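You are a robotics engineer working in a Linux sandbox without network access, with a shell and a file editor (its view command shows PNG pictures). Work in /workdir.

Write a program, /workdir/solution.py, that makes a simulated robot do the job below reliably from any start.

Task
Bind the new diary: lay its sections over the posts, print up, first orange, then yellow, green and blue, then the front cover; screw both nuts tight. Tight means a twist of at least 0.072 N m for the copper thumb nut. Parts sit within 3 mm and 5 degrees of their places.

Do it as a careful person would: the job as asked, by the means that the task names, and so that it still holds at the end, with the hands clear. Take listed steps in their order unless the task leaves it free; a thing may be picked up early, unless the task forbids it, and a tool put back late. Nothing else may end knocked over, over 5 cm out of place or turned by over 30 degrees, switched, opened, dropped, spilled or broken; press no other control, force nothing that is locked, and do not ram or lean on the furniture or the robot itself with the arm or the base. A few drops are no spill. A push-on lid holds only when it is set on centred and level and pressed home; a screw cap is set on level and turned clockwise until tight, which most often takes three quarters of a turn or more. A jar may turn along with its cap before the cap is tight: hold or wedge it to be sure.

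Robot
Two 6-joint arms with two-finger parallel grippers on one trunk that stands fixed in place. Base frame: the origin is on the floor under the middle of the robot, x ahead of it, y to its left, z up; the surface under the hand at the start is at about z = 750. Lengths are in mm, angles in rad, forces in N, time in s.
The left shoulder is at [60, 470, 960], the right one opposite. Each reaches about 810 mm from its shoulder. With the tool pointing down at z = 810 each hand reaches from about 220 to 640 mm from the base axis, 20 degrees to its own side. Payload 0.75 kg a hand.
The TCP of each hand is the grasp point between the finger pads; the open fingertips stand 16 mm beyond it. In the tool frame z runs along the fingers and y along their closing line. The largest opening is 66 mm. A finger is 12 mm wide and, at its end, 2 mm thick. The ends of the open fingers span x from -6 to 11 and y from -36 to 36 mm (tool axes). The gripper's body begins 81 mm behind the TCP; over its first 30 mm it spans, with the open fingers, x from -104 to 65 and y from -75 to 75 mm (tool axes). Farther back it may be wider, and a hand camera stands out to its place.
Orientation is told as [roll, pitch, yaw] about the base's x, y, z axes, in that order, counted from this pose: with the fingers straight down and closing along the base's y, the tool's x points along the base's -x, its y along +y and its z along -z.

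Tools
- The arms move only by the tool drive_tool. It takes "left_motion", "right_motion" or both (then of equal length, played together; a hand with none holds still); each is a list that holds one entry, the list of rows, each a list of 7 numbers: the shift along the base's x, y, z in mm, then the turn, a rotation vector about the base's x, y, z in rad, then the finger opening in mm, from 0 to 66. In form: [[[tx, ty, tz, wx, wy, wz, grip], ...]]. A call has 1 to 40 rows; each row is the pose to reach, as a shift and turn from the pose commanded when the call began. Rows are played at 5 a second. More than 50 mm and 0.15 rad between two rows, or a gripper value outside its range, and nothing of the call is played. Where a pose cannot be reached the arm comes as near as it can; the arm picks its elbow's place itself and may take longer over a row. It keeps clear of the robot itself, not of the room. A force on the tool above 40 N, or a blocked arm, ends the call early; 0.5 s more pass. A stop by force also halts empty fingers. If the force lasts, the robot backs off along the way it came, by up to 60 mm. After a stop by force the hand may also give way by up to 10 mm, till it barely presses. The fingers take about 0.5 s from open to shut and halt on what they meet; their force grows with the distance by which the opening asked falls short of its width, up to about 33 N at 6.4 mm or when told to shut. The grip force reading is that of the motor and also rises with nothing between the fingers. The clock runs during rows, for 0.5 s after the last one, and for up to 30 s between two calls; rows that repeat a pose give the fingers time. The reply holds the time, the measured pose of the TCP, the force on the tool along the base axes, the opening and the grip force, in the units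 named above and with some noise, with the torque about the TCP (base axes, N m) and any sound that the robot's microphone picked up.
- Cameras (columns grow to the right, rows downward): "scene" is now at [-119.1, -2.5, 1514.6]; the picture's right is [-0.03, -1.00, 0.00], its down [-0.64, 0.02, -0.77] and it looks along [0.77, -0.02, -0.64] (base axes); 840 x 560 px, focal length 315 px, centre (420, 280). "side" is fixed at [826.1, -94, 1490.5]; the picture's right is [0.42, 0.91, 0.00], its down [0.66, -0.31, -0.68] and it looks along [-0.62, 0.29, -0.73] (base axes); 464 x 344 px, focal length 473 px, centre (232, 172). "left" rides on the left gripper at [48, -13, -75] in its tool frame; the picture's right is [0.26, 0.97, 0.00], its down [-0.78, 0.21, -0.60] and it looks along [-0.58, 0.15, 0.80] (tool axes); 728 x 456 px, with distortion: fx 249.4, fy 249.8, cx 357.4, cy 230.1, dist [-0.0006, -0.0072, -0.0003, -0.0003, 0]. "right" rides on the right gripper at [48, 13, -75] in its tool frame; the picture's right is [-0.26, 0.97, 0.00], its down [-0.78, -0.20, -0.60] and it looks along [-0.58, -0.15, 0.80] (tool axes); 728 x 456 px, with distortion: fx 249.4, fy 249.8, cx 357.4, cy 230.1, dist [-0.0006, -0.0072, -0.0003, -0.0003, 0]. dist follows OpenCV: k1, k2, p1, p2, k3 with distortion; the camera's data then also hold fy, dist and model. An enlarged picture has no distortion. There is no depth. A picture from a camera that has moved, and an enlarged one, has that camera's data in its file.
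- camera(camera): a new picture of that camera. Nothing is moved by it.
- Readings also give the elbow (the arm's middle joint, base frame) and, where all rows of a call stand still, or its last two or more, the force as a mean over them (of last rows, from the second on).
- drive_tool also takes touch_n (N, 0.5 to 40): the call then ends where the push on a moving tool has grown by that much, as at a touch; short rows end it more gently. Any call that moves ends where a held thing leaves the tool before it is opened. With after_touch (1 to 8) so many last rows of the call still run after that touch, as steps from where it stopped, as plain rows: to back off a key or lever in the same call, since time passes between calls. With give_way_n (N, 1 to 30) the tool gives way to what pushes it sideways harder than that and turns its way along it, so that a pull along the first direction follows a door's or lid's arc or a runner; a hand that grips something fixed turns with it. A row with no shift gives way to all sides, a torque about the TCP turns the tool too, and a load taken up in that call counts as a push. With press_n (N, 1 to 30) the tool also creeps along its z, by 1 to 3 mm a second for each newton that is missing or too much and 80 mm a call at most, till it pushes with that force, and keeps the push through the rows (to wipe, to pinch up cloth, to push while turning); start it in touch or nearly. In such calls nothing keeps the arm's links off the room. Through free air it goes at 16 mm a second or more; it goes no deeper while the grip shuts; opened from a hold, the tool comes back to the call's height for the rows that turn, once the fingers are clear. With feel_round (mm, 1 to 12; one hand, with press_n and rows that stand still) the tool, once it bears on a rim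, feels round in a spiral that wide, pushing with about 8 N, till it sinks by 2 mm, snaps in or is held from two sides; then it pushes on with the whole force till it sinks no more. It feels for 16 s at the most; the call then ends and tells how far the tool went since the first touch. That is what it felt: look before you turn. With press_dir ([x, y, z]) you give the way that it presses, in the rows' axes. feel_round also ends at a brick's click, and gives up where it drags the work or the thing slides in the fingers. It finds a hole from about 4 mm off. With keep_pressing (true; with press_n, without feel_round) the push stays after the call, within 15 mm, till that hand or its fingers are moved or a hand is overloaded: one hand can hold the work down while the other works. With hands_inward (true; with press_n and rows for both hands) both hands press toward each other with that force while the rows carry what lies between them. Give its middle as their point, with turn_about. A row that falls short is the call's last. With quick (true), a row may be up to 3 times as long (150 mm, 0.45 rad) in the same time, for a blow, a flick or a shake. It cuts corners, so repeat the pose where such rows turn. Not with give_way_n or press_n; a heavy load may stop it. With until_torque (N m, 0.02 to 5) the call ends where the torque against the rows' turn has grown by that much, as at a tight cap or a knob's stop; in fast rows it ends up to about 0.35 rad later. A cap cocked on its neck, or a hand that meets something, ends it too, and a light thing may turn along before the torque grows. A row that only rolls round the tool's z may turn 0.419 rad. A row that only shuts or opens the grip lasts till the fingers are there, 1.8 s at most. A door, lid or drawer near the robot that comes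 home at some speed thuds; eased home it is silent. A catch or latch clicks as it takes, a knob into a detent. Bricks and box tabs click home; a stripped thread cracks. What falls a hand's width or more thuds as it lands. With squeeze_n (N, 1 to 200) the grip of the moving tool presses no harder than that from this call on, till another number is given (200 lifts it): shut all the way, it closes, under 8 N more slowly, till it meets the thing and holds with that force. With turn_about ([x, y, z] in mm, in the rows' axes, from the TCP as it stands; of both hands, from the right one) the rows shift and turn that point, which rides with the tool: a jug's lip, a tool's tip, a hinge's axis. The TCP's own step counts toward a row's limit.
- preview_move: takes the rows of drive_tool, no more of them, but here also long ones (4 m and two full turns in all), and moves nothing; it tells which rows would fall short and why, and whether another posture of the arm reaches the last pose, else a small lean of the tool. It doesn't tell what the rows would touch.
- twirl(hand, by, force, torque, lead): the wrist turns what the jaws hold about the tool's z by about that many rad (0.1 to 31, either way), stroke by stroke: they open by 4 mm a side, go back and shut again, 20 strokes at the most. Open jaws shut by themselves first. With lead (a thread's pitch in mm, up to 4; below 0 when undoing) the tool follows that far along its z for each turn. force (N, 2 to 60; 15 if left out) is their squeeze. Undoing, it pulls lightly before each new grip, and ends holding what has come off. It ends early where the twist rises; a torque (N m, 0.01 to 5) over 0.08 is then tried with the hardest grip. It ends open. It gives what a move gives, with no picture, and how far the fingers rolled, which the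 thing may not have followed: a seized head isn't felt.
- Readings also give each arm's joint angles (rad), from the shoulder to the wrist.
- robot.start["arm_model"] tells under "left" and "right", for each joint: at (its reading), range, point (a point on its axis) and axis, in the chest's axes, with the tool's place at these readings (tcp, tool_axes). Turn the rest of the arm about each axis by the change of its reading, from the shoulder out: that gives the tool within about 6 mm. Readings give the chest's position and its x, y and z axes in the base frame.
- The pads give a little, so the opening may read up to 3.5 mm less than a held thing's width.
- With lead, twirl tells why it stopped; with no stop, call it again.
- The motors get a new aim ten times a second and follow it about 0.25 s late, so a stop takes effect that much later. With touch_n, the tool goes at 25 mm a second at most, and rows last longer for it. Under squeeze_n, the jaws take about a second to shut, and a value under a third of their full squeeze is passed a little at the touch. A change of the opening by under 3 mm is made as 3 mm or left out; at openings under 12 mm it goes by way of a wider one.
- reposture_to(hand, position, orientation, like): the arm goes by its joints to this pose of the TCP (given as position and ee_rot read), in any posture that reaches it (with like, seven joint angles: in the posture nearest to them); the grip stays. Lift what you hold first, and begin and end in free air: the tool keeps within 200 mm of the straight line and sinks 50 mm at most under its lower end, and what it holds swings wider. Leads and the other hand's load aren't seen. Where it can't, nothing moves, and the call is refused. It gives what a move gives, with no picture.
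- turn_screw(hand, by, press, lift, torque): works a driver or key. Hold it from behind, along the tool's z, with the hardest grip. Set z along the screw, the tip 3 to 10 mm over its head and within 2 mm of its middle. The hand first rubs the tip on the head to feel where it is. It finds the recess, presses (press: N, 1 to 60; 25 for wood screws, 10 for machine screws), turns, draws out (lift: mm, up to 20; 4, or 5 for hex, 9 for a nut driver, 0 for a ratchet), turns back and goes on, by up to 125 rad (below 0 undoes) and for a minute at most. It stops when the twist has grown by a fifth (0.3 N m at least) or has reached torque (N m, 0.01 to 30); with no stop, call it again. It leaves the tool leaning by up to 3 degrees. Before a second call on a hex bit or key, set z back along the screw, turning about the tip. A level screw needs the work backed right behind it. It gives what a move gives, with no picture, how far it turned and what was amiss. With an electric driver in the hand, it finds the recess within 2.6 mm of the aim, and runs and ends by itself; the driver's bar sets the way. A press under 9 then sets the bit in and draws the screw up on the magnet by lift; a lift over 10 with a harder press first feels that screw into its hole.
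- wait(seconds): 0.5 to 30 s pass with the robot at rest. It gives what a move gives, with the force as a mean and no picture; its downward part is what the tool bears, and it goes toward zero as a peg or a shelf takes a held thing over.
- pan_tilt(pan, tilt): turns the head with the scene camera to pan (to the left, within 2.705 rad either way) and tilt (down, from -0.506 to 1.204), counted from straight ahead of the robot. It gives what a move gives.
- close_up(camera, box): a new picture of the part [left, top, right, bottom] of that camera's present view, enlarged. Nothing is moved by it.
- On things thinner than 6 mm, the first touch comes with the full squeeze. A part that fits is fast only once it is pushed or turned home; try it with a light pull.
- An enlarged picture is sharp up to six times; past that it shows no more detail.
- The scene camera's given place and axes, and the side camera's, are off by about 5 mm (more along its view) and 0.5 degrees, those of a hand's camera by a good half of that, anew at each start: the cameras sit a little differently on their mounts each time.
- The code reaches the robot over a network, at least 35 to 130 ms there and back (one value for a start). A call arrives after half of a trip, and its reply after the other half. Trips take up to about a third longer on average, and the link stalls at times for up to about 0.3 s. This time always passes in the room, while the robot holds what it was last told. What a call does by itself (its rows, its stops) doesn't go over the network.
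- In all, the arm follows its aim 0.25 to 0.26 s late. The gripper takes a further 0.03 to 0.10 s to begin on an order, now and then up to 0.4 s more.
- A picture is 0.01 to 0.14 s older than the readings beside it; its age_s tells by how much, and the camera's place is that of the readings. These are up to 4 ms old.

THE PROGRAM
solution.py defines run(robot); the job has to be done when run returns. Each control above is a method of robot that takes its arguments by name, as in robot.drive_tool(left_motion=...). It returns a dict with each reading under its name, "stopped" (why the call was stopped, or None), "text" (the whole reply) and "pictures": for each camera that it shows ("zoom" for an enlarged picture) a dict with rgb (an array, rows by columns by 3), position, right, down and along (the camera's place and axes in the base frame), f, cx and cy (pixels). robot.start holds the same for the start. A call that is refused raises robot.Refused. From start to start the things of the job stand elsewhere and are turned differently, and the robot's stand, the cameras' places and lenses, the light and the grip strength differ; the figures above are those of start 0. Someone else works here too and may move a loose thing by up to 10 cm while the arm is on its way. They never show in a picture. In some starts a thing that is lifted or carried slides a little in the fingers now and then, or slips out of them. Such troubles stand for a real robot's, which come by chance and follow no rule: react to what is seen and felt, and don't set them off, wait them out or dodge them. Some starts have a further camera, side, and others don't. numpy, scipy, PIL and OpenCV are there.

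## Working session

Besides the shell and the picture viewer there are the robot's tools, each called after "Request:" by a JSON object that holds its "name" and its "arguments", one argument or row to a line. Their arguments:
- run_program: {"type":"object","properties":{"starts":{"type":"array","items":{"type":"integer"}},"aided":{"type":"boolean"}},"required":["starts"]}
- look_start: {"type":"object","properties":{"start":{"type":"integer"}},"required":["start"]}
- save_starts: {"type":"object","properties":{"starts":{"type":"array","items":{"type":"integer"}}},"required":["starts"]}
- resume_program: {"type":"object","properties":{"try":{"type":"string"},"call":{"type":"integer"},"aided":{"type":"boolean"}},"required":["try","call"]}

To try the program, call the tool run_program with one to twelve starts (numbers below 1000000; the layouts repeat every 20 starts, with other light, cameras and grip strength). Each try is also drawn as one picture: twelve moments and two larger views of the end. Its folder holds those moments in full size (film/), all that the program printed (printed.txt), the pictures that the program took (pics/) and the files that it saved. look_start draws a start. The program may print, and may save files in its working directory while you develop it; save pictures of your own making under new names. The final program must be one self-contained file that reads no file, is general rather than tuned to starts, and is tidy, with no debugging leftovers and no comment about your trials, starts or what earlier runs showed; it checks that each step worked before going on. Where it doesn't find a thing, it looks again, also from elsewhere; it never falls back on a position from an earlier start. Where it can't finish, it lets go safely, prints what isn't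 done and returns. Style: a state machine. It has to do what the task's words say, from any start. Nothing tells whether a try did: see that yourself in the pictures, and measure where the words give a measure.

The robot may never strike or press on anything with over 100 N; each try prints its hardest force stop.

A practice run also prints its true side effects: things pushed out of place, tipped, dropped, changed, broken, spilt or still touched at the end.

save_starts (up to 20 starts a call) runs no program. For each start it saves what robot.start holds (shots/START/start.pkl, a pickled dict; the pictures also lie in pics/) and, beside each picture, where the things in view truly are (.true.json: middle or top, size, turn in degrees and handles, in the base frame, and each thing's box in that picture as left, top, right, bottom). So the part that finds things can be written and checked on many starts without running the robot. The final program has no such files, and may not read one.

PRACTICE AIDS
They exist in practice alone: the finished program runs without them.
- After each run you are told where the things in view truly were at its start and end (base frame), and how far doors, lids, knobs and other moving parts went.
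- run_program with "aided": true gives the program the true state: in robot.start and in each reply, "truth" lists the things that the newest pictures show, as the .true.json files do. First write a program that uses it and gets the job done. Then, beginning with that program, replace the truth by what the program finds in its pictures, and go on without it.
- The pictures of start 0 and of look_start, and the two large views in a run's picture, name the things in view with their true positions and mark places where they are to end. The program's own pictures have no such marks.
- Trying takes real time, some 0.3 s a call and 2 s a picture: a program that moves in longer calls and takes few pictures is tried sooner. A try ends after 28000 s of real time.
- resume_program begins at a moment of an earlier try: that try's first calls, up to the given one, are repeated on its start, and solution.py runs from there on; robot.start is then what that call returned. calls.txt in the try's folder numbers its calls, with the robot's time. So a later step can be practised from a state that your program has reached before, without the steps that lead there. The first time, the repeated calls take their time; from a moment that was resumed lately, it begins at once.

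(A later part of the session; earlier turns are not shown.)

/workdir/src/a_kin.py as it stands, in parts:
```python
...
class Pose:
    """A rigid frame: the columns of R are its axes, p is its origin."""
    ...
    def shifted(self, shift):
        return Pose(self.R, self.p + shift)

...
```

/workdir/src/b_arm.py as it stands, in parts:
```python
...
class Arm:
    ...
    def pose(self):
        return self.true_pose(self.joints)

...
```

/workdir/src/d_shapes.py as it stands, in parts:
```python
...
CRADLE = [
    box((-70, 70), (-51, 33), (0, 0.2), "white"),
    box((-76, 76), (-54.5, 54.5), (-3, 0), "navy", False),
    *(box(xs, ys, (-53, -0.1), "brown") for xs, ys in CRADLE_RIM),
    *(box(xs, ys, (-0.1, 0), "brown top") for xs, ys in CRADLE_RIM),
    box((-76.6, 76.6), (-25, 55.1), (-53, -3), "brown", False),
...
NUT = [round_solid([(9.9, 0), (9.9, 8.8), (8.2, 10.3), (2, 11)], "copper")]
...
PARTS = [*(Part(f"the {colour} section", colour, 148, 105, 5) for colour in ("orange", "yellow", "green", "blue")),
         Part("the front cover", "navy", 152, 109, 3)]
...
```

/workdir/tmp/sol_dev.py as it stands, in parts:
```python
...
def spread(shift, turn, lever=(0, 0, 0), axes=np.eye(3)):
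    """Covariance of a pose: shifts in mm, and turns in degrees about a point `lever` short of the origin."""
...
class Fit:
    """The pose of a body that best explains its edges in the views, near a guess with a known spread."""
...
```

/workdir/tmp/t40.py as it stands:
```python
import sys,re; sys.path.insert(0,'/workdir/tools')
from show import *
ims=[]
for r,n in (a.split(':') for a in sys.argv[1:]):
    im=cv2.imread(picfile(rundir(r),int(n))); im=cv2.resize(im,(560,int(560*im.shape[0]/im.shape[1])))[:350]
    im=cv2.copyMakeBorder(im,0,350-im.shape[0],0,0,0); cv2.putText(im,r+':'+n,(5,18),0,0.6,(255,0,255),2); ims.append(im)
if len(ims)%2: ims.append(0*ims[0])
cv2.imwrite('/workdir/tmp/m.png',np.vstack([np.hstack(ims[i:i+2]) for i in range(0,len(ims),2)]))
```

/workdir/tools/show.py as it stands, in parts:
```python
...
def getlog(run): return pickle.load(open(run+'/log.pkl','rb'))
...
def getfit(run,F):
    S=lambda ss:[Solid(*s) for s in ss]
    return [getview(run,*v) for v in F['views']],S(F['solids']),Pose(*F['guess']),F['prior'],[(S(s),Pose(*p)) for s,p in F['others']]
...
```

View /workdir/runs/053_start411/film.png

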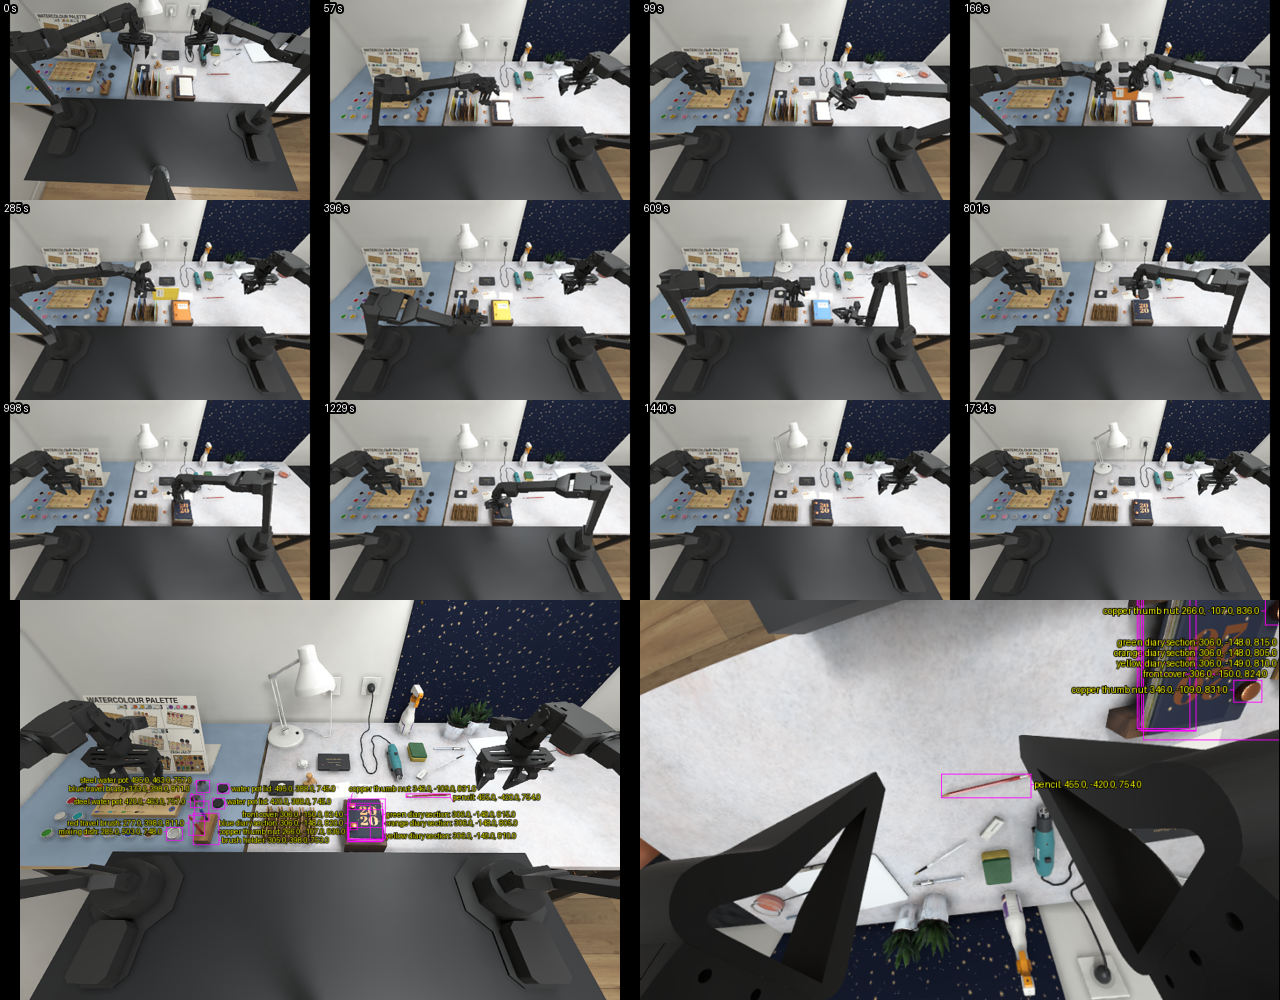

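```bash
cd /workdir && cat > tmp/t42.py <<'EOF'
import sys,re; sys.path.insert(0,'/workdir/tools')
from show import *
from multiprocessing import Pool
def one(r):
    out=[]; log=getlog(r); cover=PARTS[-1]; seen=0
    for i,F in enumerate(log['fits']):
        if F['who']=='sight_nut' and F['guess'][1][2]>800:
            seen+=1
            if seen%4!=1: continue
            v,s,g,p,o=getfit(r,F); n=F['views'][0][0]
            J=log['snaps'][max(k for k in log['snaps'] if k<n)][1][0]; cr=Pose(*J['cradle'][1:]); post=J['post']
            nut=Pose(*F['pose']); guess=Pose(cr.R,np.r_[nut.p[:2],cr.p[2]+20])@Pose(None,-cover.holes[post])
            row=[]
            for dy in (-2,2):
                f=Fit(v,cover.solids,guess.shifted(dy*Y),spread([1,2,.1],[0,0,1],guess.p-nut.p),o+[(NUT,nut),(CRADLE,cr)],3)
                row.append('%.1f q%.1f n%d'%(f.pose(cover.holes[post])[1]-nut.p[1],f.quality,f.support))
            out.append('/'.join(row))
    return r[-3:]+' '+' | '.join(out[:4])
with Pool(4) as P:
    for o in P.map(one,sorted(glob.glob('/workdir/runs/049_*')+glob.glob('/workdir/runs/053_*'))): print(o)
EOF
python3 tmp/t42.py; python3 tmp/t40.py 053_start416:732 049_start402:$(grep -m1 -A8 "run_down t" runs/049_start402/printed.txt | grep -o "sight_nut \[[0-9]*" | head -1 | grep -o "[0-9]*$"); python3 - <<'EOF'
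import cv2,numpy as np
m=cv2.imread('/workdir/tmp/m.png')
a=[cv2.imread('/workdir/shots/%d/pics/000_scene.png'%s)[0:300,100:660] for s in (11,1,5,8)]
cv2.imwrite('/workdir/tmp/m.png',np.vstack([m,np.hstack(a[:2]),np.hstack(a[2:])]))
EOF
```

```text
400 -0.0 q1.0 n26/0.0 q1.0 n26 | 0.7 q1.0 n33/0.7 q1.0 n33 | 0.8 q1.0 n32/0.8 q1.0 n32 | 0.6 q1.0 n35/0.6 q0.9 n35
401 -0.3 q1.0 n25/-0.3 q1.0 n25 | -0.8 q1.0 n25/-0.8 q1.0 n25 | -0.5 q1.0 n26/-0.4 q1.0 n27 | -0.5 q1.0 n27/-0.5 q1.0 n27
402 -0.4 q1.0 n25/-0.4 q1.0 n25 | -0.6 q1.0 n28/-0.6 q1.0 n28
403 -0.3 q0.9 n27/-0.3 q0.9 n27 | -0.8 q1.0 n28/-0.8 q1.0 n28 | -0.5 q1.0 n29/-0.4 q1.0 n29 | -0.1 q0.8 n30/-0.1 q0.8 n30
404 0.0 q1.0 n29/0.1 q1.0 n29 | -0.9 q1.0 n27/-0.9 q1.0 n27 | 0.8 q1.0 n34/0.8 q0.9 n35 | 0.9 q0.9 n35/1.0 q0.9 n36
405 -0.2 q1.0 n28/-0.2 q1.0 n28 | 0.7 q1.0 n31/0.7 q1.0 n31 | 0.0 q1.0 n29/0.0 q1.0 n29 | -0.3 q1.0 n29/-0.2 q1.0 n29
406 0.1 q1.0 n28/0.1 q1.0 n27 | 0.1 q1.0 n30/0.1 q1.0 n30 | -0.2 q1.0 n29/-0.2 q1.0 n29 | -0.4 q1.0 n28/-0.4 q1.0 n29
407 0.1 q1.0 n28/0.1 q1.0 n28 | 0.2 q0.7 n21/0.4 q0.9 n29 | -0.4 q0.5 n13/-0.1 q0.5 n15 | 0.6 q0.5 n20/1.9 q0.4 n15
408 0.2 q0.9 n29/0.2 q0.9 n29 | 0.3 q1.0 n36/0.3 q1.0 n36 | 0.5 q0.9 n34/0.5 q0.9 n34 | 0.4 q1.0 n37/0.4 q1.0 n37
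409 -1.1 q1.0 n24/-1.1 q1.0 n24 | -0.5 q1.0 n28/-0.5 q1.0 n28 | 0.3 q1.0 n30/0.3 q1.0 n30 | 0.6 q1.0 n29/0.6 q1.0 n29
410 0.5 q1.0 n27/0.5 q1.0 n27 | 0.6 q1.0 n31/0.6 q1.0 n31 | -0.6 q0.5 n14/-0.4 q0.5 n16 | 0.3 q0.9 n30/0.4 q0.9 n31
411 0.5 q1.0 n29/0.5 q1.0 n29 | 0.5 q1.0 n32/0.5 q1.0 n32 | 0.3 q1.0 n31/0.3 q1.0 n31
412 -0.8 q0.9 n27/-0.8 q0.9 n27 | -0.3 q0.9 n29/-0.3 q0.9 n29 | 1.0 q0.6 n21/1.1 q0.5 n19 | 1.0 q0.7 n27/1.0 q0.7 n26
413 0.6 q1.0 n26/0.6 q1.0 n26 | -0.6 q1.0 n27/-0.6 q1.0 n27 | 0.6 q1.0 n34/0.6 q1.0 n34 | 0.4 q1.0 n30/0.4 q1.0 n30
414 1.0 q0.7 n27/1.0 q0.6 n24 | 0.9 q1.0 n39/0.9 q1.0 n39 | 0.6 q0.8 n30/0.7 q0.9 n32 | 1.1 q0.8 n32/1.1 q0.8 n31
415 -0.4 q1.0 n26/-0.4 q1.0 n26 | -0.7 q1.0 n27/-0.7 q1.0 n26 | -0.4 q1.0 n29/-0.4 q1.0 n29 | -0.2 q1.0 n28/-0.2 q1.0 n28
416 0.7 q0.9 n28/0.8 q0.9 n28 | 0.7 q1.0 n30/0.7 q1.0 n31
417 -0.6 q0.9 n24/-0.6 q0.9 n24 | -0.2 q1.0 n28/-0.1 q1.0 n28 | 0.1 q1.0 n28/0.2 q1.0 n28
418 0.1 q1.0 n30/0.1 q1.0 n30 | 0.6 q1.0 n33/0.6 q1.0 n33 | 0.9 q0.9 n36/0.9 q1.0 n36 | 0.7 q1.0 n38/0.7 q1.0 n38
419 0.3 q1.0 n29/0.3 q1.0 n29 | 0.4 q1.0 n32/0.4 q1.0 n33 | 0.1 q1.0 n31/0.1 q0.9 n31 | 0.1 q1.0 n33/0.1 q1.0 n33
```

View /workdir/tmp/m.png

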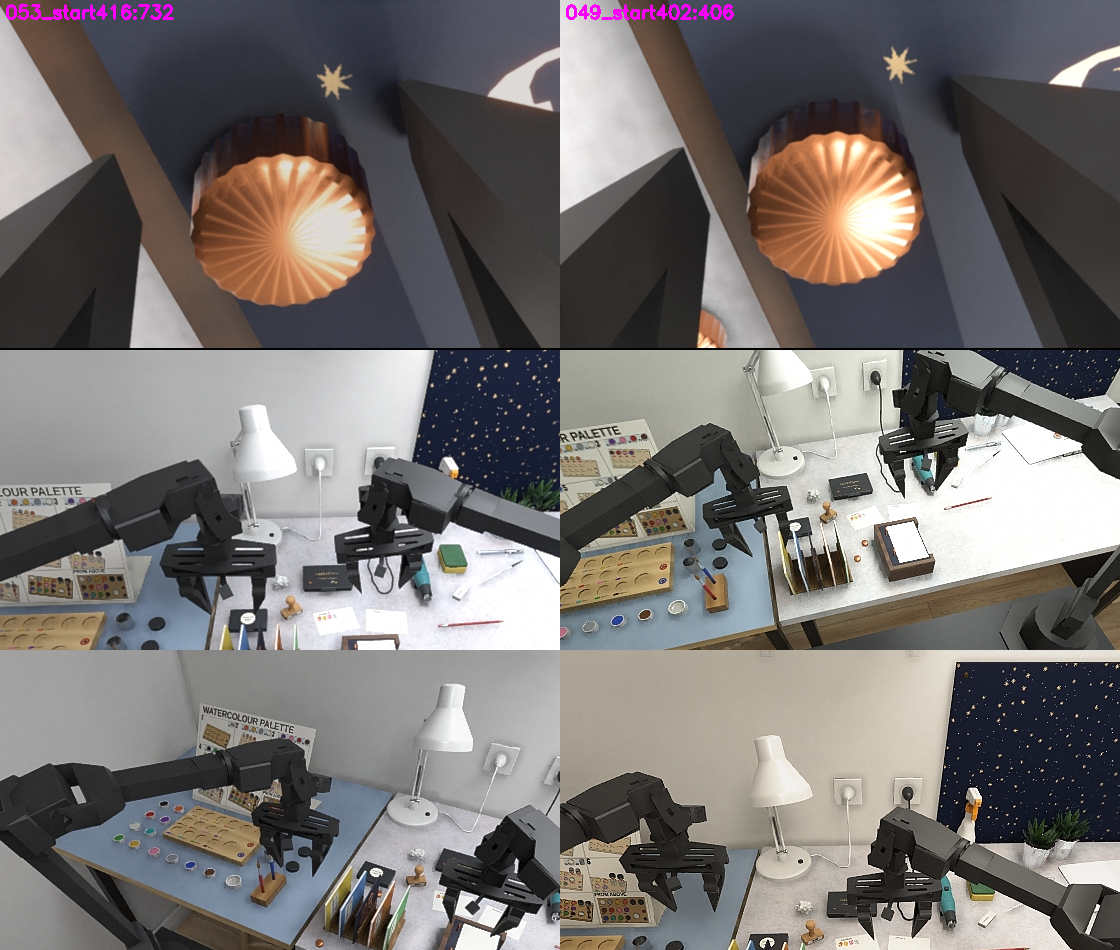

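```bash
cd /workdir && wc -l src/*.py && cat src/f_job.py | head -520
```

```text
  132 src/a_kin.py
  277 src/b_arm.py
  272 src/c_cam.py
   88 src/d_shapes.py
  260 src/e_rig.py
  802 src/f_job.py
  122 src/x_debug.py
   15 src/x_util.py
 1968 total


# ---------------------------------------------------------------- grasps

def direction(degrees):
    return np.array([np.cos(np.radians(degrees)), np.sin(np.radians(degrees)), 0])


# Tool poses in a part's frame: the left hand takes a corner, the right hand the fore edge.
LEFT_GRASP = frame(-Z, direction(140), [63, -41, 0])
RIGHT_GRASP = frame(Z, direction(68), [-20, -44, 0])
HAND_OVER_POSE = Pose(np.c_[Y, -Z, -X], [320, -30, 962])
CRADLE_GRASP, CRADLE_WALL = frame(X, Y - Z, [-74.5, -67, -20]), 28.0

# Rough joint angles that select the arm's posture.
LEFT_AT_SORTER = np.array([1.5, 0.2, 0, 1.8, -0.9, 1.2, 1.8])
LEFT_AT_HAND_OVER = np.array([0.8, 0.2, 0, 1.8, 0.9, 0.7, -1.3])
RIGHT_AT_HAND_OVER = np.array([0.9, 0.2, 0, 1.5, 0.3, 1.2, -0.7])
RIGHT_AT_CRADLE = np.array([0.6, 0.4, 0, 2.0, 2.4, 1.2, -1.4])

NUT_OPENING = 34.0
RELAY_SPOTS = [*((x, y, -CRADLE_HEIGHT) for x in range(-80, 101, 15) for y in range(100, 180, 15)),
               *((x, -160, -CRADLE_HEIGHT) for x in (10, 35, 60))]
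ALL_YAWS = range(0, 360, 10)
TILTS = range(-48, 41, 4)    # degrees that the hand can lean with its finger tips on the desk


@cache
def hand_points(opening):
    return np.vstack([a + share * (b - a) for solid in hand_solids(opening)
                      for a, b in solid.corners[solid.edges[:, 2:]] for share in np.linspace(0, 1, 9)])


def nut_grasp(tilt):
    """Tool pose in a nut's frame, leaning by so many degrees, with the finger tips level with the underside."""
    axes = rot(Y * np.radians(tilt)) @ TOOL_DOWN
    tool = Pose(axes, 7 * Z - (2.5 if tilt else 0.0) * axes[:, 0])
    return tool.advanced(-tool([[-5, 0, 16], [10, 0, 16]])[:, 2].min() / axes[2, 2])


def clearance(points, obstacles):
    """A lower bound on the distance of the points from the obstacles."""
    return min((pose.inv()(points) @ solid.planes[:, :3].T + solid.planes[:, 3]).max(1).min()
               for solids, pose in obstacles for solid in solids)


def roomiest_grasp(arm, place, tilt, obstacles, yaws=ALL_YAWS):
    """The tool pose round a nut at the place that leaves the hand most room, or None."""
    tools = [flat_pose(place, yaw) @ nut_grasp(tilt) for yaw in yaws]
    rated = [(min(clearance(tool(hand_points(NUT_OPENING)), obstacles), 25), tool)
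             for tool in tools if not arm.overreach(tool, 3).any()]
    rated.sort(key=lambda entry: (-entry[0], entry[1].R[0] @ [1, 0, -3]))
    return first(tool for room, tool in rated if room > 3 and unstrained(arm.upright(tool)))


def ways_to_pass(axis):
    """Yaws and lean for taking up a nut with this axis, and the lean for setting it down; the best come first.

    A change of lean gives a tumbled nut a quarter turn towards upright.
    """
    least_first = sorted(TILTS, key=abs)
    if axis[2] > 0.5:
        return [(ALL_YAWS, tilt, tilt) for tilt in least_first]
    if axis[2] < -0.5:
        return [(ALL_YAWS, tilt, TILTS[0] if tilt > 26 else tilt) for tilt in (*TILTS[:-5:-1], *least_first)]
    yaw = np.degrees(np.arctan2(axis[1], axis[0]))
    crosswise = [yaw + quarter + slack for quarter in range(0, 360, 90) for slack in (0, -15, 15)]
    return [([yaw], tilt, TILTS[0]) for tilt in TILTS[-3::-1]] + [(crosswise, tilt, tilt) for tilt in least_first]


def unstrained(q):
    return q is not None and abs(q[6]) < 2.8


def offering(arm, grasp):
    """Joints at which the left arm, with this grasp, holds a part out to the right hand; or None."""
    seed = np.r_[LEFT_AT_HAND_OVER[:6], LEFT_AT_HAND_OVER[6] + np.pi * (grasp.R[2, 1] > 0)]
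    postures = (arm.solve(HAND_OVER_POSE.shifted(lift * Z) @ grasp, seed) for lift in (0, 30, 60))
    return first(q for q in postures if q is not None and arm.lowest(q) > FREE_AIR)


def edge_grasp(rig, part, pose, obstacles):
    """How a toppled part can be taken by an edge: arm, joints to set out from, grasp, tool pose and opening.

    Where the part lies too low for a square grasp, the fingers come at a slant, and it rights itself when lifted.
    """
    at_head = [frame(side * Z, direction(angle), [part.half[0] - 9, y, 0])
               for angle in (155, 140, 170, 125, 185) for y in range(-42, 43, 7) for side in (-1, 1)]
    grasps = [(rig.left, grasp) for grasp in at_head if offering(rig.left, grasp) is not None
              and clearance(grasp(hand_points(26)), [(hand_solids(26), RIGHT_GRASP)]) > 14]
    grasps.append((rig.right, RIGHT_GRASP))
    for slant in np.radians(sorted(range(-56, 57, 8), key=abs)):
        opening = 16 + 22 * np.tan(abs(slant))
        closing = np.unique(np.vstack([hand_points(gap) for gap in np.arange(opening, part.thickness, -8)]), axis=0)
        tools = [pose @ grasp @ Pose(rot(X * slant)) for _, grasp in grasps]
        rooms = np.array([min(clearance(tool(closing), obstacles), 6) for tool in tools])
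        for index in np.argsort(-rooms, kind="stable")[:np.sum(rooms > 2)]:
            (arm, grasp), tool, ready = grasps[index], tools[index], tools[index].advanced(-45)
            q = arm.setting_out(arm.raised(ready, 130), ready, tool, arm.raised(tool, 100), arm.raised(tool, 200))
            if q is not None:
                return arm, q, grasp, tool, opening
    raise Trouble(f"no hand can get at {part.name}")


# ---------------------------------------------------------------- the job

TIGHT = 0.072           # N m
TWIST_DOUBT = 0.04      # N m by which a twist measured at the motor may be off
STROKE = 0.75 * np.pi   # the wrist rolls from -STROKE to STROKE, so each grip lies across the one before
SEAT = POSTS[0, 2] - 1.2
POST_VIEW = 36.0        # from this height over a post the hand sees its tip past a held nut
MOST_STEPS, MOST_SETBACKS = 150, 12


class State(Enum):
    SURVEY = auto()
    CALIBRATE = auto()
    CHOOSE = auto()
    FETCH = auto()
    RETRIEVE = auto()
    HAND_OVER = auto()
    THREAD = auto()
    LOWER = auto()
    CHECK_PART = auto()
    SLIDE_CRADLE = auto()
    FIND_NUT = auto()
    PICK_NUT = auto()
    PASS_NUT = auto()
    SET_NUT = auto()
    TRY_NUT = auto()
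    RUN_DOWN = auto()
    RETURN_TO_NUT = auto()
    TIGHTEN = auto()
    RECOVER = auto()
    FINISH = auto()


class Binder:
    """The state machine; each state is a method of the same name that returns the next state."""

    def __init__(self, robot):
        self.rig = Rig(robot)
        self.left, self.right = self.rig.arms
        self.cradle = self.sorter = None     # poses on the desk
        self.slots = {}                      # by part: where it stands in the sorter
        self.calibrated = False
        self.held = None                     # pose of the carried thing in the tool's frame
        self.lost_at = None                  # pose at which the present part slipped out of a hand
        self.laid = []                       # poses of the parts on the posts, in the cradle's frame
        self.loose_nuts, self.relay = [], None
        self.post = None                     # number of the post that is being worked on
        self.screwed, self.twists = {}, {}   # by post: height of the nut's underside, twist that it has borne
        self.floors = {}                     # by post: height of the hand when its finger tips touch the cover
        self.idle_twists = []                # what the wrist's motor gives when it turns freely
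        self.slide, self.slid = np.zeros(3), np.zeros(3)
        self.failed = []

    def run(self, state=State.SURVEY):
        for _ in range(MOST_STEPS):
            if state is State.FINISH or len(self.failed) > MOST_SETBACKS:
                break
            try:
                state = getattr(self, state.name.lower())()
            except Trouble as trouble:
                print(f"{state.name}: {trouble}")
                self.failed.append(state)
                state = State.RECOVER
        self.finish()

    # ---- what is known

    @property
    def part(self):
        return PARTS[len(self.laid)]

    @property
    def table(self):
        return self.cradle.p[2] - CRADLE_HEIGHT if self.cradle else TABLE

    @property
    def stack_top(self):
        return sum(part.thickness for part in PARTS[:len(self.laid)])

    def on_post(self, post, height):
        return self.cradle([*POSTS[post, :2], height])

    def arm_bodies(self):
        return self.left.bodies() + self.right.bodies()

    def stack(self):
        return ([(part.solids, self.cradle @ pose) for part, pose in zip(PARTS, self.laid)]
                + [(NUT, Pose(None, self.on_post(post, height))) for post, height in self.screwed.items()])

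    def rest_of_sorter(self):
        return filled_sorter({part: self.slots[part] for part in PARTS[len(self.laid) + 1:]}), self.sorter

    def surroundings(self):
        return [(CRADLE, self.cradle), (SORTER, self.sorter), *self.stack(), *self.arm_bodies()]

    def place_of(self, nut):
        """The point of the desk under a nut's middle."""
        return np.r_[nut(Z * NUT_HEIGHT / 2)[:2], self.table]

    def put_cradle(self, pose):
        self.cradle = flat_pose([*pose.p[:2], self.table + CRADLE_HEIGHT], np.degrees(rotvec(pose.R)[2]))

    # ---- looking

    def park(self, *arms):
        for arm in arms:
            rest = arm.upright(Pose(TOOL_DOWN, [270, 440 * np.sign(arm.kin.shoulder[1]), 1030]))
            if np.abs(rest - arm.wish).max() > 0.1:
                arm.rise()
                arm.swing(rest)

    def desk_view(self):
        return self.rig.look(np.array([DESK.min(0), DESK.max(0), DESK.min(0) * [1, -1, 1]]) + Z * TABLE, margin=40)

    def overlook(self, arm, target, distance, margin):
        """A view of the target from a hand, as steep as the arm can manage; None if it is out of reach."""
        bearing = np.degrees(np.arctan2(*(target - arm.kin.shoulder)[1::-1]))
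        q = first(camera_posture(arm, target, bearing, 90 - slant, distance + farther)
                  for slant in range(0, 50, 5) for farther in (0, 40, 80))
        if q is None or not arm.grip:
            return None
        arm.grip = 66
        arm.swing(q)
        return self.rig.look(target, arm, margin)

    def desk_views(self):
        """The desk as the head sees it, and then, for as long as more is asked for, as the hands see it."""
        self.park(self.right, self.left)
        yield self.desk_view()
        for arm, other, side in ((self.left, self.right, 1), (self.right, self.left, -1)):
            for x, y in ((300, 60), (480, 60), (500, 250), (300, 250)):
                self.park(other)
                view = self.overlook(arm, np.array([x, side * y, self.table]), 330, 150)
                if view:
                    yield view

    def find_cradle(self):
        for view in self.desk_views():
            around = self.arm_bodies()
            fit = max((Fit([view], CRADLE, guess, on_desk(8, 4),
                           around + [(part.solids, guess @ pose) for part, pose in zip(PARTS, self.laid)])
                       for guess in [self.cradle, *cradle_guesses(view, self.table)] if guess),
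                      key=lambda fit: fit.quality)
            if fit.quality > 0.55:
                self.put_cradle(fit.pose)
                return
        raise Trouble("the cradle was not found")

    def watch_posts(self):
        """Bring the left camera to where it sees the spine from the side."""
        spine = self.cradle(POSTS.mean(0))
        self.left.grip = 66
        self.left.swing(first(camera_posture(self.left, spine, -80, elevation, distance)
                              for elevation in (38, 30) for distance in range(220, 600, 20)))

    def sight_cradle(self, views, part_pose):
        """Note where the cradle stands now, and put the views in line with it."""
        around = self.arm_bodies() + self.stack() + [(self.part.solids, part_pose)]
        self.put_cradle(locate("the cradle", views, CRADLE, self.cradle, on_desk(1, 0.6), around, 0.5))
        for view in views:
            fit = Fit([view], CRADLE, self.cradle, spread(0.7, 0.15), around)
            view.pose = self.cradle @ fit.pose.inv() @ view.pose

    def sight_part(self, guess):
        """The present part's pose, measured against the cradle from the head and from the left hand."""
        rig, part = self.rig, self.part
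        points = np.vstack([guess(part.corners), self.cradle(corners_of(CRADLE))])
        views = [rig.look(points, None, 8), rig.look(points, self.left, 8)]
        self.sight_cradle(views, guess)
        around = self.arm_bodies() + self.stack() + [(CRADLE, self.cradle)]
        return locate(part.name, views, part.solids, guess, spread(2, 2), around)

    def sight_holes(self):
        """Measure how the right hand holds the part; returns its holes' places from the tops of the posts."""
        seen = self.sight_part(self.right.pose @ self.held)
        self.held = self.right.pose.inv() @ seen
        return (self.cradle.inv() @ seen)(self.part.holes) - POSTS

    def sight_nut(self, arm, nut, doubt):
        """How far a nut lies from the pose at which it is expected."""
        view = self.rig.look(nut(5 * Z), arm, 15 + 4 * doubt)
        fit = Fit([view], NUT, nut, spread([doubt, doubt, 0.1], 0), arm.bodies(), spacing=3)
        if fit.quality < 0.22 or fit.support < 8 or np.linalg.norm(fit.pose.p - nut.p) > 9:
            raise Trouble("the nut is not where it was expected")
        return fit.pose.p - nut.p

    def inspect_nut(self, place):
        """The pose of the nut nearest to the place, from a close look by the nearer hand; None if there is none."""
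        arm, other = sorted(self.rig.arms, key=lambda arm: np.linalg.norm(place - arm.kin.shoulder))
        self.park(other)
        view = self.overlook(arm, place, 240, 50)
        blobs = nut_sized_blobs(view, self.table) if view else ()
        return first(tumbled_nut(view, blob, self.surroundings())
                     for blob in sorted(blobs, key=lambda blob: np.linalg.norm(blob - place)))

    # ---- getting ready

    def survey(self):
        self.park(self.right, self.left)
        self.rig.prepare_cameras()
        self.find_cradle()
        return State.CALIBRATE

    def calibrate(self):
        """Each hand looks at the cradle from many sides, which shows how far its joints read wrong."""
        rig, cradle = self.rig, self.cradle
        sightings = [Sighting(rig, None, cradle)]
        for arm in rig.arms:
            reach = cradle.p - arm.kin.shoulder
            bearing, side = np.degrees(np.arctan2(reach[1], reach[0])), np.sign(reach[1])
            for turn, elevation, roll in ((0, 75, -100), (-40, 50, -40), (35, 45, 0), (0, 85, 0),
                                          (0, 40, 20), (-35, 65, 70), (30, 60, 110), (0, 75, 150)):
                q = first(camera_posture(arm, cradle.p, bearing + side * turn, elevation - 0.12 * farther,
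                                         230 + farther, side * roll) for farther in range(0, 290, 20))
                if q is not None:
                    arm.swing(q)
                    sightings.append(Sighting(rig, arm, cradle))
            self.park(arm)
        sightings = [sighting for sighting in sightings if sighting.quality > 0.65]
        while all(sum(s.arm is arm for s in sightings) >= count for arm, count in zip((None, *rig.arms), (1, 4, 4))):
            self.cradle, misfits = adjust(rig, cradle, sightings)
            if misfits.max() < 4.5:
                self.calibrated = True
                return State.CHOOSE
            del sightings[misfits.argmax()]
        raise Trouble("the cameras do not agree on the cradle")

    def choose(self):
        """The next piece of work."""
        if len(self.laid) < len(PARTS):
            return State.FETCH
        self.post = first(post for post in (*self.screwed, 1, 0) if post not in self.twists)
        if self.post is None:
            self.slide = -self.slid
            return State.SLIDE_CRADLE if np.linalg.norm(self.slid) > 12 else State.FINISH
        tool = Pose(None, self.cradle(POSTS[self.post])) @ nut_grasp(0)
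        if self.right.overreach(tool, 14).any():
            self.slide = -self.right.overreach(tool, 30)
            return State.SLIDE_CRADLE
        return State.RETURN_TO_NUT if self.post in self.screwed else State.FIND_NUT

    # ---- laying the parts

    def find_sorter(self):
        """Returns a close view of the sorter. Its slots are told apart at first, while all of them are filled."""
        parts = PARTS[len(self.laid):]
        known = {part: y for part, y in self.slots.items() if part in parts}
        for view in self.desk_views():
            guesses = sorter_guesses(view, self.table, parts)
            if known:
                moved = [pose @ Pose(None, Y * (slots[parts[-1]] - known[parts[-1]])) for pose, slots in guesses]
                guesses = [(pose, known) for pose in (self.sorter, *moved)]
            fit, slots = max(((Fit([view], filled_sorter(slots), guess, on_desk(8, 4), self.arm_bodies()), slots)
                              for guess, slots in guesses), key=lambda entry: entry[0].quality)
            if fit.quality > 0.5:
                self.park(self.right, self.left)
                solids = filled_sorter(slots)
                view = self.rig.look(fit.pose(corners_of(solids)))
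                self.sorter = locate("the sorter", [view], solids, fit.pose, on_desk(3, 2), self.arm_bodies())
                self.slots = slots
                return view
        raise Trouble("the sorter with the remaining parts was not found")

    def fetch(self):
        """The left hand draws the part out of the sorter."""
        rig, left, part = self.rig, self.left, self.part
        view = self.find_sorter()
        around = [self.rest_of_sorter()]
        standing = locate(part.name, [view], part.solids, self.sorter @ part.in_slot(self.slots[part]),
                          spread([3, 1, 1], [3, 0.3, 1], Z * part.half[1]), around + self.arm_bodies())
        if self.lost_at and abs(standing.R[2, 2]) > 0.26:
            return State.RETRIEVE
        ready = (standing @ LEFT_GRASP).advanced(-45)
        left.grip = 26
        left.swing(left.solve(ready.shifted(Z * 50), LEFT_AT_SORTER))
        left.move(ready, speed=10)
        view = rig.look(standing([[74, -52, 0], [74, 10, 0], [0, -52, 0]]), left)
        standing = locate(part.name, [view], part.solids, standing, sideways(standing), around + self.arm_bodies(), 0.3)
        self.take_part(left, standing, LEFT_GRASP)
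        left.berth = left.wish
        left.rise()
        left.confirm()
        return State.HAND_OVER

    def retrieve(self):
        """Take up a part that has slipped and toppled."""
        rig, part = self.rig, self.part
        middle = np.r_[self.lost_at.p[:2], self.table + 50]
        self.park(self.right, self.left)
        views = [view for view in (rig.look(middle, None, 190), self.overlook(self.left, middle, 330, 190)) if view]
        things = [self.rest_of_sorter(), (CRADLE, self.cradle), *self.stack()]
        pose = fallen_part(views, part, self.lost_at, self.table, things + self.arm_bodies())
        things += [(TRUNK, Pose()), (DESK_TOP, Pose(None, self.table * Z))]
        arm, q, grasp, tool, opening = edge_grasp(rig, part, pose, things)
        self.park(self.left if arm is self.right else self.right)
        arm.grip = opening
        arm.swing(q)
        arm.move(tool.advanced(-45), speed=10)
        self.close_in(arm, tool)
        with suppress(Trouble):    # it sits right only when it has been lifted
            arm.grasp(part.thickness, part.name)
        self.held, arm.cargo, arm.berth = grasp.inv(), grasp.inv()(part.corners), arm.wish
        arm.rise()
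        arm.confirm()
        return State.HAND_OVER if arm is self.left else State.THREAD

    def close_in(self, arm, tool):
        arm.move(tool.advanced(-36), speed=8)
        arm.settle(tool.advanced(-36).p, tolerance=2.5)
        arm.move(tool, speed=8)
        arm.settle(tool.p, tolerance=1.0)

    def take_part(self, arm, pose, grasp):
        self.close_in(arm, pose @ grasp)
        arm.grasp(self.part.thickness, self.part.name)
        self.held = arm.pose.inv() @ pose
        arm.cargo = self.held(self.part.corners)

    def hand_over(self):
        """The right hand takes the part by its fore edge, so that it can lay it down print up."""
        rig, left, right, part = self.rig, self.left, self.right, self.part
        left.swing(offering(left, self.held.inv()))
        offered = left.pose @ self.held
        view = rig.look(offered(part.corners))
        offered = locate(part.name, [view], part.solids, offered, in_fingers(offered), self.arm_bodies())
        ready = (offered @ RIGHT_GRASP).advanced(-45)
        right.grip = 26
        right.swing(right.solve(ready.shifted(-70 * Y), RIGHT_AT_HAND_OVER))
        right.move(ready)
        view = rig.look(offered([[-74, -52, 0], [30, -52, 0], [-20, 50, 0]]), right)
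        offered = locate(part.name, [view], part.solids, offered, sideways(offered), self.arm_bodies(), 0.3)
        self.take_part(right, offered, RIGHT_GRASP)
        right.berth = right.solve(self.tool_for_holes_at(POSTS[0, 2]), RIGHT_AT_CRADLE)
        left.release(26)
        left.move(left.goal.advanced(-50), left.goal.advanced(-50).shifted(120 * Y))
        right.confirm()
        return State.THREAD

    def tool_for_holes_at(self, height, lean=0.1):
        """The holes stand on the posts' lines, with the fore edge raised so that the hand clears stack and desk."""
        turn = rot(-X * max(lean, (30 - height) / 171))
        holes = Pose(turn, [0, POSTS[0, 1], height]) @ Pose(None, -self.part.holes.mean(0))
        return self.cradle @ holes @ self.held.inv()

    def thread(self):
        """Bring the holes over the tops of the posts; if they bear on them, lift and try a little aside."""
        right, part, top = self.right, self.part, POSTS[0, 2]
        right.swing(right.solve(self.tool_for_holes_at(top + 110), RIGHT_AT_CRADLE))
        self.watch_posts()
        self.sight_cradle([self.rig.look(self.cradle(corners_of(CRADLE)), self.left)], right.pose @ self.held)
        right.move(self.tool_for_holes_at(top + 14), speed=10)
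        for aside in (0 * X, 0 * X, X, -X, Y, -Y):
            self.sight_holes()
            right.move(self.tool_for_holes_at(top + 4), speed=3)
            right.settle(self.cradle(POSTS.mean(0) + 4 * Z), self.held(part.holes.mean(0)), 1.0, (1, 1, 0.4))
            self.sight_holes()
            right.move(self.tool_for_holes_at(top + 3), speed=3)
            right.sink(self.cradle(POSTS.mean(0) + aside - 5 * Z), self.held(part.holes.mean(0)), 0.5)
            if self.sight_holes()[:, 2].max() < -1.8:
                return State.LOWER
            right.relax()
            right.move(right.goal.shifted(10 * Z), speed=3)
        raise Trouble(f"{part.name} does not go over the posts")

    def lower(self):
        """Slide the part down the posts; the light cover would not drop the last bit, so it is taken right down."""
        right = self.right
        right.relax()
        right.move(self.tool_for_holes_at(self.stack_top + 3, 0.14), speed=1.5)
        if self.part is PARTS[-1]:
            right.sink(self.cradle([0, POSTS[0, 1], self.stack_top - 2]), self.held(self.part.holes.mean(0)))
            right.relax()
        right.release(self.part.thickness + 6)
        right.move(right.goal.shifted(self.cradle.R @ [-5, -42, 5]), speed=5)
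        right.rise()
        return State.CHECK_PART

    def check_part(self):
        part = self.part
        place = Pose(None, [0, POSTS[0, 1] - part.holes[0, 1], self.stack_top + part.half[2]])
        seen = self.sight_part(self.cradle @ place)
        seen = self.cradle.inv() @ seen
        error = place.step_to(seen)
        if np.linalg.norm(error[:2]) > 3 or abs(error[2]) > 3 or np.linalg.norm(error[3:]) > np.radians(5):
            raise Trouble(f"{part.name} does not lie in its place")
        self.laid.append(seen)
        self.lost_at = None
        return State.CHOOSE

    # ---- the nuts

    def slide_cradle(self):
        """Draw the cradle nearer when a post is beyond the arm's length, and push it back afterwards."""
        right = self.right
        self.find_cradle()
        before, tool = self.cradle.p, self.cradle @ CRADLE_GRASP
        right.grip = 50
        right.swing(right.upright(tool.advanced(-40).shifted(130 * Z)))
        right.move(tool.advanced(-40), speed=10)
        right.settle(tool.advanced(-40).p, tolerance=2.0)
        right.move(tool, speed=6)
        right.grasp(CRADLE_WALL, "the cradle")
        right.move(right.goal.shifted(self.slide), speed=3)
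        right.release(50)
        right.move(right.goal.advanced(-40), speed=6)
        self.find_cradle()
        self.slid += self.cradle.p - before
        if np.linalg.norm(self.cradle.p - before - self.slide) > 12:
            raise Trouble("the cradle did not slide as planned")
        return State.CHOOSE

    def obstacles(self):
        book = [box((-89, 89), (-65, 67), (-CRADLE_HEIGHT, 0), "brown"),
                box((-77, 77), (-56, 56), (0, STACK_HEIGHT), "navy")]
        nuts = [*self.loose_nuts[1:], *(Pose(None, place) for place in self.cradle(POSTS - 6 * Z))]
        return [(book, self.cradle), ([Solid(corners_of(SORTER), "wood")], self.sorter), (TRUNK, Pose()),
```

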